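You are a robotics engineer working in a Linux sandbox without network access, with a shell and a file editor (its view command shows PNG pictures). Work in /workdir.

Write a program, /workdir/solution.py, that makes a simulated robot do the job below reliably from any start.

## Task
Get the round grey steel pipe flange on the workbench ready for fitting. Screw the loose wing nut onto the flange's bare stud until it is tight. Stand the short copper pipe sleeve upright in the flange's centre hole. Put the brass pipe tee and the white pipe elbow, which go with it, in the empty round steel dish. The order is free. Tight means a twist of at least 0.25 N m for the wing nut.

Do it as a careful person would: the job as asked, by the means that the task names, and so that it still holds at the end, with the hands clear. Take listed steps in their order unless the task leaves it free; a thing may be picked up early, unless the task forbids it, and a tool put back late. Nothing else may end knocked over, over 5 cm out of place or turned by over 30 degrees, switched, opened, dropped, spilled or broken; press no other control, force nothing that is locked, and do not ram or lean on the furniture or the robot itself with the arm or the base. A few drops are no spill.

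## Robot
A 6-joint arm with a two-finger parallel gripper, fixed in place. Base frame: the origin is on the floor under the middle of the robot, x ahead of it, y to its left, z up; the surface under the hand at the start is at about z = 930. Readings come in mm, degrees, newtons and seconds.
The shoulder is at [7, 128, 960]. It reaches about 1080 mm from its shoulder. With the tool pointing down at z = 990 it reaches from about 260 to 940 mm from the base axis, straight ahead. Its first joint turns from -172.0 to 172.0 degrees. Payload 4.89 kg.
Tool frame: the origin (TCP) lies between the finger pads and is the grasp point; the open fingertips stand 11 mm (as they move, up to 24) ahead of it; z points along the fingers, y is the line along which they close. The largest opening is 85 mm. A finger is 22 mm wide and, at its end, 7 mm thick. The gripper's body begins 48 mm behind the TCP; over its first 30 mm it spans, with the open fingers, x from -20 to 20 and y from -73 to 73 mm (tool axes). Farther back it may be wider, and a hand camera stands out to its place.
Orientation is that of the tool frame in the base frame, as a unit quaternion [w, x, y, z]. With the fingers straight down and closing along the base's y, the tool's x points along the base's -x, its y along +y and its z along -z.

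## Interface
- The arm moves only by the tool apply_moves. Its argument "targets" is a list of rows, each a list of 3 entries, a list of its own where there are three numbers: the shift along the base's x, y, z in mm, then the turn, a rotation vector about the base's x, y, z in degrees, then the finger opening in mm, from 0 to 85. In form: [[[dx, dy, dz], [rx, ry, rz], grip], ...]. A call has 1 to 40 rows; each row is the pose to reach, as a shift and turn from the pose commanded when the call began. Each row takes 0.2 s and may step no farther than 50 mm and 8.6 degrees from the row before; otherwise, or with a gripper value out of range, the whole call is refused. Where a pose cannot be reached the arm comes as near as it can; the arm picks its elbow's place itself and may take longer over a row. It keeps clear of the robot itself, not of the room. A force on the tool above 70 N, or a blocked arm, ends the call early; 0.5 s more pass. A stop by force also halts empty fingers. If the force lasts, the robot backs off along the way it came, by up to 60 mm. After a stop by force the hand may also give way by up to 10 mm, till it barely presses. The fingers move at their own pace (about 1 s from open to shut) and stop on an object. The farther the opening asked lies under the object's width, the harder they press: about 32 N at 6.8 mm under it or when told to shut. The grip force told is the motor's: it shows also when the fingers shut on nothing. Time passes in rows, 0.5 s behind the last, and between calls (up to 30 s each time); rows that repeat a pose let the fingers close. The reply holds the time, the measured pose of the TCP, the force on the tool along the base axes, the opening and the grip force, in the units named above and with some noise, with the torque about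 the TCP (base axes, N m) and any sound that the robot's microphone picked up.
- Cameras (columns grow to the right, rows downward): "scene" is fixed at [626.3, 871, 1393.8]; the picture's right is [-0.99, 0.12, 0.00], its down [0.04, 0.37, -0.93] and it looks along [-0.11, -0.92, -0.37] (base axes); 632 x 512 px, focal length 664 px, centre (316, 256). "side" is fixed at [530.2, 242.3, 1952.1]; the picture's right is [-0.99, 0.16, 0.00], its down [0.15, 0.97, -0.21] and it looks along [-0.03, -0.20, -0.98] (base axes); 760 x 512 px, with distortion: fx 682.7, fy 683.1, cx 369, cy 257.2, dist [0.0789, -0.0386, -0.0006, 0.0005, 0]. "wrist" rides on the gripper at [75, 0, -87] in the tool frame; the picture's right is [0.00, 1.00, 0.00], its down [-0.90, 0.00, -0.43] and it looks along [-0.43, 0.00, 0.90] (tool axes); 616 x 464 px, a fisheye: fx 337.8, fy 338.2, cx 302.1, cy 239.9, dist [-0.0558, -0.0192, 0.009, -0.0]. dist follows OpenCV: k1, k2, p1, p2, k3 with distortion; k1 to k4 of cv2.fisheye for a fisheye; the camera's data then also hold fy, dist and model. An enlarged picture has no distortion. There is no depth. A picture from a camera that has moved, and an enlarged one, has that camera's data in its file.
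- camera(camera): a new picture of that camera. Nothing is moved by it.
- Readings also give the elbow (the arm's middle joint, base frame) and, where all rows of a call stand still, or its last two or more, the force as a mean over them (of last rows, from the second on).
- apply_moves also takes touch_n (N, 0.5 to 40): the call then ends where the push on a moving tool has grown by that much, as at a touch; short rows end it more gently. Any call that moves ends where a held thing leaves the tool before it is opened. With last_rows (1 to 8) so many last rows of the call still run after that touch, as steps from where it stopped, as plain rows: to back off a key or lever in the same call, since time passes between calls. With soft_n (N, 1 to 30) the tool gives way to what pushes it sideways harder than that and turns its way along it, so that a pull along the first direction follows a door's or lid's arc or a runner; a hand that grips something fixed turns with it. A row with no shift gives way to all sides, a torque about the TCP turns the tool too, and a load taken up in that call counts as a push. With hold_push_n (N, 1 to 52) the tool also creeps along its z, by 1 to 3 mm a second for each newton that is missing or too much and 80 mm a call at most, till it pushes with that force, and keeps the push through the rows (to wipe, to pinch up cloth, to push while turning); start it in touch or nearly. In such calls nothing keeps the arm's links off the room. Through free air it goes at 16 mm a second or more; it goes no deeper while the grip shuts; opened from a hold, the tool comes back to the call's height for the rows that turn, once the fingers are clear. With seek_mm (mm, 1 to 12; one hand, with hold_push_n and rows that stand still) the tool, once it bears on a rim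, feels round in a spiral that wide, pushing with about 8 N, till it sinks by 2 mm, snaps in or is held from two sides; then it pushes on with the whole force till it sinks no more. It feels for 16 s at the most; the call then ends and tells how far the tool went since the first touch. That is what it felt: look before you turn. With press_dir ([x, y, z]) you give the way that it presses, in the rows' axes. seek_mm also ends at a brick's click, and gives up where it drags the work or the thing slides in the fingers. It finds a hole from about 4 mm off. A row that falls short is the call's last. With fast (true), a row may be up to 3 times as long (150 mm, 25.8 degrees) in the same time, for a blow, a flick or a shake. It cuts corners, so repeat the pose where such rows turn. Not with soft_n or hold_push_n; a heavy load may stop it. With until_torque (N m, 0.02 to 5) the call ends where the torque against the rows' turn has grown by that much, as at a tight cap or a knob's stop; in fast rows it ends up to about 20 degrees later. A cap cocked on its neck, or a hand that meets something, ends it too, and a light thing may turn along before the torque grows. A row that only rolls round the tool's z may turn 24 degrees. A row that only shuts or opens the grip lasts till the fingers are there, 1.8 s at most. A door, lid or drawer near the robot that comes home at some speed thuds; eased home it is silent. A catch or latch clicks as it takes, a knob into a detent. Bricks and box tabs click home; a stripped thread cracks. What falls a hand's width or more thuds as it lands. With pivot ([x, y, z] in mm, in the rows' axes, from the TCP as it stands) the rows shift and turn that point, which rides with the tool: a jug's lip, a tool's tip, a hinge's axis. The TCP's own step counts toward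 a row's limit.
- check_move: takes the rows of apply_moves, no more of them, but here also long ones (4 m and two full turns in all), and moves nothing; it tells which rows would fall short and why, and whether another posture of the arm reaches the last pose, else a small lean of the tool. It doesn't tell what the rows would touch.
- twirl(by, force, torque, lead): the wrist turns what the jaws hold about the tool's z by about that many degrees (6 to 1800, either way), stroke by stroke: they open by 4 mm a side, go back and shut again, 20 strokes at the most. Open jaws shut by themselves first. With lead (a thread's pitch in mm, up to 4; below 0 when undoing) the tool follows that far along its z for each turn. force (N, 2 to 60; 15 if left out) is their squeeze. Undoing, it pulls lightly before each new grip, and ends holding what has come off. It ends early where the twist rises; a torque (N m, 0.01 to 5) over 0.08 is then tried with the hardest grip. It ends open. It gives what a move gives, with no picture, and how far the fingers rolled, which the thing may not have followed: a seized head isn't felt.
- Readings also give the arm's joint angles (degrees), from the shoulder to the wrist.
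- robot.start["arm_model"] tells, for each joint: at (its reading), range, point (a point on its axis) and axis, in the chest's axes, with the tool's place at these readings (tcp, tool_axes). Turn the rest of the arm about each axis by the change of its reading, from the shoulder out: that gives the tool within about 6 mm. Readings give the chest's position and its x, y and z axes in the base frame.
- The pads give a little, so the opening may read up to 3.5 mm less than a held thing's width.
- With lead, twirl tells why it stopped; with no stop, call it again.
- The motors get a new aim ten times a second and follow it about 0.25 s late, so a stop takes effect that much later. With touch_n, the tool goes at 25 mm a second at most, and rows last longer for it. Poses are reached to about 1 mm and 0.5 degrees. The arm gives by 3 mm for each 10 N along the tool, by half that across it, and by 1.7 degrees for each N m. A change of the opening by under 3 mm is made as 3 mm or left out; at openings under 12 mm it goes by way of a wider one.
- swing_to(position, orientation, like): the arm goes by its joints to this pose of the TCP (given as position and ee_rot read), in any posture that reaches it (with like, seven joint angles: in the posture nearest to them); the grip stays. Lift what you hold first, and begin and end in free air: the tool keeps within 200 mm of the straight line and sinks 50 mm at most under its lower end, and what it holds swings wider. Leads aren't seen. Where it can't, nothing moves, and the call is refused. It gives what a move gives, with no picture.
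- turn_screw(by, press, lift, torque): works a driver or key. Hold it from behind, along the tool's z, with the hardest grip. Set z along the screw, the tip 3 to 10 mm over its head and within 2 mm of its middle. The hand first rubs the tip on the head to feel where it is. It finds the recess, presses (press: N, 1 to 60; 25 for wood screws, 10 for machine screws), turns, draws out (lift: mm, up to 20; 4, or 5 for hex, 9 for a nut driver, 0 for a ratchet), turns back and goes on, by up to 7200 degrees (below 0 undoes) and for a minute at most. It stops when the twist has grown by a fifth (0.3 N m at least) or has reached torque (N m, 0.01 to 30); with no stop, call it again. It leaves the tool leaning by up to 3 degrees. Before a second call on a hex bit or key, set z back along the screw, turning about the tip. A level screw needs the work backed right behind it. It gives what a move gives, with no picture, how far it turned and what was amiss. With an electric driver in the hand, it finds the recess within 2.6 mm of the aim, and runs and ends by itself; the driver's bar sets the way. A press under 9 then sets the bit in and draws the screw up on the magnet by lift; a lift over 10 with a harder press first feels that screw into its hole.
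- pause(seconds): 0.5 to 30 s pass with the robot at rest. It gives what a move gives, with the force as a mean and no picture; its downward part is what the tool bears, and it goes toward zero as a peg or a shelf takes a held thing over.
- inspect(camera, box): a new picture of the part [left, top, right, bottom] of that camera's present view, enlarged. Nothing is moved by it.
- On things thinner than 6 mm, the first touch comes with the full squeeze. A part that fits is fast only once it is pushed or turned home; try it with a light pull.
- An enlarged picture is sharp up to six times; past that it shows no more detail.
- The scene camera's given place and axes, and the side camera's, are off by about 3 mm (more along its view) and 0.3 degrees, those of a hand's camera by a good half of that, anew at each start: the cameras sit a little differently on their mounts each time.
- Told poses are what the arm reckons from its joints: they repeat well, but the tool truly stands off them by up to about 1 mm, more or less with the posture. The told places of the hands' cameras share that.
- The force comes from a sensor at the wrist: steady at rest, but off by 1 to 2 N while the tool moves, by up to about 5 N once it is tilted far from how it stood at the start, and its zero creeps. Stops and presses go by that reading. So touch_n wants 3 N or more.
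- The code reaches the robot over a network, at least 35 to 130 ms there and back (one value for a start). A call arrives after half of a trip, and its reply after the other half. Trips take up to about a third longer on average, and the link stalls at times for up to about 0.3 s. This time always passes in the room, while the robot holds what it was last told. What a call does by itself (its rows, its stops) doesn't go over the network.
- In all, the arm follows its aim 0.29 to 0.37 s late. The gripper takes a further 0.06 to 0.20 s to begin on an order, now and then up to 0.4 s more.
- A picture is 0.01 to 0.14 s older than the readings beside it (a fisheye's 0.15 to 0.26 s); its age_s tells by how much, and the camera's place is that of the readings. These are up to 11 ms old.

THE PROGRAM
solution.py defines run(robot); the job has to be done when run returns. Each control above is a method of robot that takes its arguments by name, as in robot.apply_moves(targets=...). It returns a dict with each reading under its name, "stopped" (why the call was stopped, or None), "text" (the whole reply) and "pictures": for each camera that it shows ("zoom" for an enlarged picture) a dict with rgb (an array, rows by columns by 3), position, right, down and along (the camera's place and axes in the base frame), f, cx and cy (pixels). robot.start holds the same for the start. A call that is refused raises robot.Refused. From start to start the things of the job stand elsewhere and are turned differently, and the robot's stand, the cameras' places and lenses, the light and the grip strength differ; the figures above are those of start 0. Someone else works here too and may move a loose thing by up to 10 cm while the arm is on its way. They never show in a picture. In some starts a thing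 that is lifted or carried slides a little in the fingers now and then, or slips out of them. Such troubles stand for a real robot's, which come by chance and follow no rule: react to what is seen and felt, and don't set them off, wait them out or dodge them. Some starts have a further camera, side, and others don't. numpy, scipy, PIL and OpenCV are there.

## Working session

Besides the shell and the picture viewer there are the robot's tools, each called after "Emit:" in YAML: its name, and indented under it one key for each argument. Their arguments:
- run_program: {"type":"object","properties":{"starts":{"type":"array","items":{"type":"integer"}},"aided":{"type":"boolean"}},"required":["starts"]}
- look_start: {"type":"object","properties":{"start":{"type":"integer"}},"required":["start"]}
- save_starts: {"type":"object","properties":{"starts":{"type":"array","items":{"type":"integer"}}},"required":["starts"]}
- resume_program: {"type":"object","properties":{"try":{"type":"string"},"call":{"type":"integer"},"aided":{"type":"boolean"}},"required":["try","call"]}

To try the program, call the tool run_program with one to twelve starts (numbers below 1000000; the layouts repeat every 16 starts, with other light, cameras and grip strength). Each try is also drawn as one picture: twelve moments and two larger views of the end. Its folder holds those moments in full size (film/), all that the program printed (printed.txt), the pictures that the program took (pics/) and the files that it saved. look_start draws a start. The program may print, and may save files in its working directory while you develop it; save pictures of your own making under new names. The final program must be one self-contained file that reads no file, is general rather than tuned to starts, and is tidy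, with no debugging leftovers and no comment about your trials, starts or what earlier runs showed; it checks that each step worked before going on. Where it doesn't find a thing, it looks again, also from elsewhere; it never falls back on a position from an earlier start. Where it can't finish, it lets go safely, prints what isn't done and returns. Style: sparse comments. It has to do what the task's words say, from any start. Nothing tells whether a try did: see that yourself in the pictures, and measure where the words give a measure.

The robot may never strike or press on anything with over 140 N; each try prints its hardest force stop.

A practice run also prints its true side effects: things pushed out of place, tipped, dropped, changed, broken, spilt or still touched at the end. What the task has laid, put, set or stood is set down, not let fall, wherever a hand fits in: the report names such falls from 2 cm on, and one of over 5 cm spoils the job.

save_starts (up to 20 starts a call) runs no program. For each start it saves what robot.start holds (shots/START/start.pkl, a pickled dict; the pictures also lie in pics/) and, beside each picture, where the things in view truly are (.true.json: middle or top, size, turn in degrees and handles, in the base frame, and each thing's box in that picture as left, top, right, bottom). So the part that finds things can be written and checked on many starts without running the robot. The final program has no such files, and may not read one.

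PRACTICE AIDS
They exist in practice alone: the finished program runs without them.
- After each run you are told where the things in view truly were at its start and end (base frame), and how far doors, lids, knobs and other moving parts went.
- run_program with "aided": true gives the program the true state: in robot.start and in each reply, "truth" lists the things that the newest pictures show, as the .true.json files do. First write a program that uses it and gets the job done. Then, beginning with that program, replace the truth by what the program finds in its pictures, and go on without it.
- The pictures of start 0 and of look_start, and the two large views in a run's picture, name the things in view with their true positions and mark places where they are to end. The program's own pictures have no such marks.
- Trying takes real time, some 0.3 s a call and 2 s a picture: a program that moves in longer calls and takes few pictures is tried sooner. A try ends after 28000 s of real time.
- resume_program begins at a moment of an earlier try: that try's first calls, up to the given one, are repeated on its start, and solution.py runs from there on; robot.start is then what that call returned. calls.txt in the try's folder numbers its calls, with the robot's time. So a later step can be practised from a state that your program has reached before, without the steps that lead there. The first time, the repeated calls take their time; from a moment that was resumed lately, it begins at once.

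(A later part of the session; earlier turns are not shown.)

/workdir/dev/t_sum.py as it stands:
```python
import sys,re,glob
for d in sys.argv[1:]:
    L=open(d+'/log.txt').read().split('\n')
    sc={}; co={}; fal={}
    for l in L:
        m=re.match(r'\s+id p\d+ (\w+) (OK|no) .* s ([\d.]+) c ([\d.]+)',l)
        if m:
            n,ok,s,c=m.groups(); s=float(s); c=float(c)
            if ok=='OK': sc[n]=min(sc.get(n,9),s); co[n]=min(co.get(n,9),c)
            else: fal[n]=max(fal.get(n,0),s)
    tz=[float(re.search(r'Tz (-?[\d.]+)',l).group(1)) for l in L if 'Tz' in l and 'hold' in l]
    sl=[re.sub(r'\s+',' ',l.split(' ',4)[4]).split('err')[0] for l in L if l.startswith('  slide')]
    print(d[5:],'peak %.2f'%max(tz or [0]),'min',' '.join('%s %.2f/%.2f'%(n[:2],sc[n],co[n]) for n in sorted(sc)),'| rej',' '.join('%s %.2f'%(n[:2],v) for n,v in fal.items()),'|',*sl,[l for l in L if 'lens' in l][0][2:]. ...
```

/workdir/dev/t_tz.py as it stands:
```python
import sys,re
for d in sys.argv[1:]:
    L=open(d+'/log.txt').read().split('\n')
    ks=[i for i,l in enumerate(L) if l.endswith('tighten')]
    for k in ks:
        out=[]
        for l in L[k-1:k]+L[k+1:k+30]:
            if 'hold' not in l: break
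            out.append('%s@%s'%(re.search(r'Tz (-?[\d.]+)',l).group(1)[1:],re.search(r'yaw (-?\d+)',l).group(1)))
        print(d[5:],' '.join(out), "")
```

Emit:
run_program:
  starts: [111,127,128,130]
  aided: true

```text
start 111: the program ran to its end; ended at 462 s after 245 calls; force stops 0; side effects: none; picture: runs/030_start111/film.png
truly, at the start (base frame, mm): steel flange middle [607.0, 157.0, 950.0], turned 169.0 degrees; copper coupling middle [399.0, -62.0, 940.0], turned 32.0 degrees; plastic elbow middle [471.0, -65.0, 940.0], turned 76.0 degrees; parts dish middle [810.0, -30.0, 946.0], turned 180.0 degrees; brass tee middle [449.0, 535.0, 938.0], turned 143.0 degrees; wing nut middle [572.0, 164.0, 955.0], turned 169.0 degrees; wing nut middle [490.0, 200.0, 940.0], turned 180.0 degrees; bulb tester switch middle [738.0, 230.0, 958.0], turned to -0.0 degrees (shut 0.0, open 50.0); water pump pliers middle [649.0, -101.0, 938.0], turned -120.0 degrees; bulb tester middle [810.0, 230.0, 986.0], turned -90.0 degrees; cross-head screwdriver middle [630.0, 410.0, 942.0], turned -85.0 degrees; drafting lamp post middle [337.0, -270.0, 1198.0], turned to 0.0 degrees (shut -60.0, open 60.0)
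truly, at the end (base frame, mm): steel flange middle [606.0, 157.0, 950.0], turned 168.0 degrees; copper coupling middle [606.0, 157.0, 940.0], turned 26.0 degrees; plastic elbow middle [809.0, -12.0, 944.0], turned -40.0 degrees; parts dish middle [810.0, -30.0, 946.0], turned -180.0 degrees; brass tee middle [822.0, -43.0, 942.0], turned 73.0 degrees; wing nut middle [642.0, 150.0, 955.0], turned 169.0 degrees; wing nut middle [571.0, 164.0, 955.0], turned 168.0 degrees; bulb tester switch middle [738.0, 230.0, 958.0], turned to -0.0 degrees (shut 0.0, open 50.0); bulb tester middle [810.0, 230.0, 986.0], turned -90.0 degrees; water pump pliers middle [649.0, -101.0, 938.0], turned -120.0 degrees; bulb tester plug middle [951.0, 150.0, 1168.0], turned -90.0 degrees; bulb tester cord middle [919.0, 156.0, 1012.0]; light bulb middle [910.0, 30.0, 989.0], turned 180.0 degrees; bulb stand middle [910.0, 30.0, 952.0], turned 180.0 degrees; lid middle [850.0, -210.0, 1064.0], turned -100.0 degrees; bench light switch middle [940.0, 350.0, 1234.0], turned to -0.0 degrees (shut 0.0, open 50.0)
truly, parts that move: bulb tester switch turns from 0 (shut) to 50 (open) degrees: -0 at the start, -0 to -0 on the way, -0 at the end; drafting lamp post turns from -60 (shut) to 60 (open) degrees: 0 at the start, 0 to 0 on the way, 0 at the end; drafting lamp switch turns from 0 (shut) to 50 (open) degrees: -0 at the start, -0 to -0 on the way, -0 at the end; right wood screw slides from 0 (shut) to 20 (open) mm: 0 at the start, 0 to 0 on the way, 0 at the end; middle wood screw slides from 0 (shut) to 20 (open) mm: 0 at the start, 0 to 0 on the way, 0 at the end; left wood screw slides from 0 (shut) to 20 (open) mm: 0 at the start, 0 to 0 on the way, 0 at the end; right nail slides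 from 0 (shut) to 26 (open) mm: 0 at the start, 0 to 0 on the way, 0 at the end; cordless screwdriver bit turns from 0 (shut) to 360 (open) degrees: -0 at the start, -0 to -0 on the way, -0 at the end
Setback: the elbow slipped out.
Setback: the tee has moved.
All done.

start 127: the program ran to its end; ended at 489 s after 247 calls; force stops 0; side effects: none; picture: runs/030_start127/film.png
truly, at the start (base frame, mm): steel flange middle [607.0, 157.0, 950.0], turned 169.0 degrees; copper coupling middle [399.0, -62.0, 940.0], turned 32.0 degrees; plastic elbow middle [471.0, -65.0, 940.0], turned 76.0 degrees; parts dish middle [810.0, -30.0, 946.0], turned 180.0 degrees; brass tee middle [449.0, 535.0, 938.0], turned 143.0 degrees; drafting lamp post middle [337.0, -270.0, 1198.0], turned to 0.0 degrees (shut -60.0, open 60.0); drafting lamp switch middle [325.0, -222.0, 960.0], turned to -0.0 degrees (shut 0.0, open 50.0); joint compound pail bail middle [525.0, -543.0, 1177.0], turned to -0.0 degrees (shut 0.0, open 248.0); water pump pliers middle [649.0, -101.0, 938.0], turned -120.0 degrees; drafting lamp cord middle [685.0, -407.0, 955.0]; lid middle [850.0, -210.0, 1064.0], turned -100.0 degrees
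truly, at the end (base frame, mm): steel flange middle [607.0, 157.0, 950.0], turned 168.0 degrees; copper coupling middle [607.0, 157.0, 940.0], turned 21.0 degrees; plastic elbow middle [811.0, -48.0, 944.0], turned 138.0 degrees; parts dish middle [810.0, -29.0, 946.0], turned -180.0 degrees; brass tee middle [816.0, -13.0, 942.0], turned -126.0 degrees; wing nut middle [643.0, 150.0, 956.0], turned 173.0 degrees; wing nut middle [572.0, 164.0, 955.0], turned 168.0 degrees; bulb tester switch middle [739.0, 229.0, 958.0], turned to -0.0 degrees (shut 0.0, open 50.0); bulb tester middle [811.0, 230.0, 986.0], turned -90.0 degrees; water pump pliers middle [649.0, -101.0, 938.0], turned -120.0 degrees; bulb tester plug middle [951.0, 150.0, 1168.0], turned -90.0 degrees; light bulb middle [910.0, 30.0, 989.0], turned 180.0 degrees; bulb tester cord middle [920.0, 156.0, 1012.0]; bulb stand middle [910.0, 30.0, 952.0], turned 180.0 degrees; lid middle [850.0, -210.0, 1064.0], turned -100.0 degrees; bench light switch middle [940.0, 350.0, 1234.0], turned to -0.0 degrees (shut 0.0, open 50.0)
truly, parts that move: drafting lamp post turns from -60 (shut) to 60 (open) degrees: 0 at the start, 0 to 0 on the way, 0 at the end; drafting lamp switch turns from 0 (shut) to 50 (open) degrees: -0 at the start, -0 to -0 on the way, -0 at the end; joint compound pail bail turns from 0 (shut) to 248 (open) degrees: -0 at the start, -0 to -0 on the way, -0 at the end; bulb tester switch turns from 0 (shut) to 50 (open) degrees: -0 at the start, -0 to -0 on the way, -0 at the end; right wood screw slides from 0 (shut) to 20 (open) mm: 0 at the start, 0 to 0 on the way, 0 at the end; middle wood screw slides from 0 (shut) to 20 (open) mm: 0 at the start, 0 to 0 on the way, 0 at the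 end; left wood screw slides from 0 (shut) to 20 (open) mm: 0 at the start, 0 to 0 on the way, 0 at the end; right nail slides from 0 (shut) to 26 (open) mm: 0 at the start, 0 to 0 on the way, 0 at the end
Setback: the tee slipped out.
Setback: the tee has moved.
All done.

start 128: the program ran to its end; ended at 429 s after 215 calls; force stops 0; side effects: none; picture: runs/030_start128/film.png
truly, at the start (base frame, mm): steel flange middle [643.0, 205.0, 950.0], turned -91.0 degrees; copper coupling middle [511.0, 234.0, 940.0], turned 148.0 degrees; plastic elbow middle [440.0, -59.0, 940.0], turned -107.0 degrees; parts dish middle [820.0, -78.0, 946.0], turned 161.0 degrees; brass tee middle [531.0, 159.0, 938.0], turned 163.0 degrees; wing nut middle [490.0, 200.0, 940.0], turned 180.0 degrees; wing nut middle [642.0, 169.0, 955.0], turned -91.0 degrees; bulb tester switch middle [738.0, 230.0, 958.0], turned to -0.0 degrees (shut 0.0, open 50.0)
truly, at the end (base frame, mm): steel flange middle [643.0, 205.0, 950.0], turned -92.0 degrees; copper coupling middle [644.0, 205.0, 940.0], turned -129.0 degrees; plastic elbow middle [830.0, -62.0, 944.0], turned -74.0 degrees; parts dish middle [820.0, -78.0, 946.0], turned 161.0 degrees; brass tee middle [809.0, -91.0, 943.0], turned 29.0 degrees; wing nut middle [645.0, 241.0, 955.0], turned -92.0 degrees; wing nut middle [642.0, 169.0, 955.0], turned -92.0 degrees; bulb tester switch middle [738.0, 230.0, 958.0], turned to -0.0 degrees (shut 0.0, open 50.0); bulb tester middle [810.0, 230.0, 986.0], turned -90.0 degrees; cross-head screwdriver middle [630.0, 410.0, 942.0], turned -85.0 degrees; bulb tester plug middle [951.0, 150.0, 1168.0], turned -90.0 degrees; bulb tester cord middle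 [919.0, 156.0, 1012.0]; cordless screwdriver bit middle [891.0, 490.0, 964.0], turned to -0.0 degrees (shut 0.0, open 360.0); right wood screw middle [720.0, 610.0, 975.0], slid to 0.0 (shut 0.0, open 20.0); light bulb middle [910.0, 30.0, 989.0], turned 180.0 degrees; cordless screwdriver trigger middle [940.0, 490.0, 992.0], slid to -0.0 (shut 0.0, open 4.0)
truly, parts that move: bulb tester switch turns from 0 (shut) to 50 (open) degrees: -0 at the start, -0 to -0 on the way, -0 at the end; drafting lamp post turns from -60 (shut) to 60 (open) degrees: 0 at the start, 0 to 0 on the way, 0 at the end; drafting lamp switch turns from 0 (shut) to 50 (open) degrees: -0 at the start, -0 to -0 on the way, -0 at the end; right wood screw slides from 0 (shut) to 20 (open) mm: 0 at the start, 0 to 0 on the way, 0 at the end; middle wood screw slides from 0 (shut) to 20 (open) mm: 0 at the start, 0 to 0 on the way, 0 at the end; left wood screw slides from 0 (shut) to 20 (open) mm: 0 at the start, 0 to 0 on the way, 0 at the end; right nail slides from 0 (shut) to 26 (open) mm: 0 at the start, 0 to 0 on the way, 0 at the end; cordless screwdriver bit turns from 0 (shut) to 360 (open) degrees: -0 at the start, -0 to -0 on the way, -0 at the end
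All done.

start 130: the program ran to its end; ended at 512 s after 258 calls; force stops 0; side effects: none; picture: runs/030_start130/film.png
truly, at the start (base frame, mm): steel flange middle [770.0, 130.0, 950.0], turned -90.0 degrees; copper coupling middle [499.0, -49.0, 940.0], turned 149.0 degrees; plastic elbow middle [615.0, 63.0, 940.0], turned 154.0 degrees; parts dish middle [910.0, -30.0, 946.0], turned 180.0 degrees; brass tee middle [458.0, 344.0, 938.0], turned 46.0 degrees; wing nut middle [590.0, 200.0, 940.0], turned 180.0 degrees
truly, at the end (base frame, mm): steel flange middle [770.0, 130.0, 950.0], turned -90.0 degrees; copper coupling middle [769.0, 131.0, 940.0], turned -97.0 degrees; plastic elbow middle [910.0, -49.0, 944.0], turned 134.0 degrees; parts dish middle [911.0, -30.0, 946.0], turned 180.0 degrees; brass tee middle [917.0, -14.0, 942.0], turned -128.0 degrees; wing nut middle [770.0, 94.0, 955.0], turned -90.0 degrees; wing nut middle [770.0, 166.0, 955.0], turned -110.0 degrees; bulb tester plug middle [1051.0, 150.0, 1168.0], turned -90.0 degrees; bulb tester switch middle [838.0, 230.0, 958.0], turned to -0.0 degrees (shut 0.0, open 50.0); bulb tester middle [910.0, 230.0, 986.0], turned -90.0 degrees; bulb tester cord middle [1019.0, 156.0, 1012.0]; light bulb middle [1010.0, 30.0, 989.0], turned 180.0 degrees; water pump pliers middle [749.0, -101.0, 938.0], turned -120.0 degrees; bulb stand middle [1010.0, 30.0, 952.0], turned 180.0 degrees; lid middle [950.0, -210.0, 1064.0], turned -100.0 degrees; glass jar middle [950.0, -210.0, 999.0], turned -100.0 degrees
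truly, parts that move: drafting lamp post turns from -60 (shut) to 60 (open) degrees: 0 at the start, 0 to 0 on the way, 0 at the end; drafting lamp switch turns from 0 (shut) to 50 (open) degrees: -0 at the start, -0 to -0 on the way, -0 at the end; bulb tester switch turns from 0 (shut) to 50 (open) degrees: -0 at the start, -0 to -0 on the way, -0 at the end; right wood screw slides from 0 (shut) to 20 (open) mm: 0 at the start, 0 to 0 on the way, 0 at the end; middle wood screw slides from 0 (shut) to 20 (open) mm: 0 at the start, 0 to 0 on the way, 0 at the end; left wood screw slides from 0 (shut) to 20 (open) mm: 0 at the start, 0 to 0 on the way, 0 at the end; cordless screwdriver bit turns from 0 (shut) to 360 (open) degrees: -0 at the start, -0 to -0 on the way, -0 at the end; bench light switch turns from 0 (shut) to 50 (open) degrees: -0 at the start, -0 to -0 on the way, -0 at the end
Setback: the tee has moved.
Setback: the nut slipped out.
All done.
```

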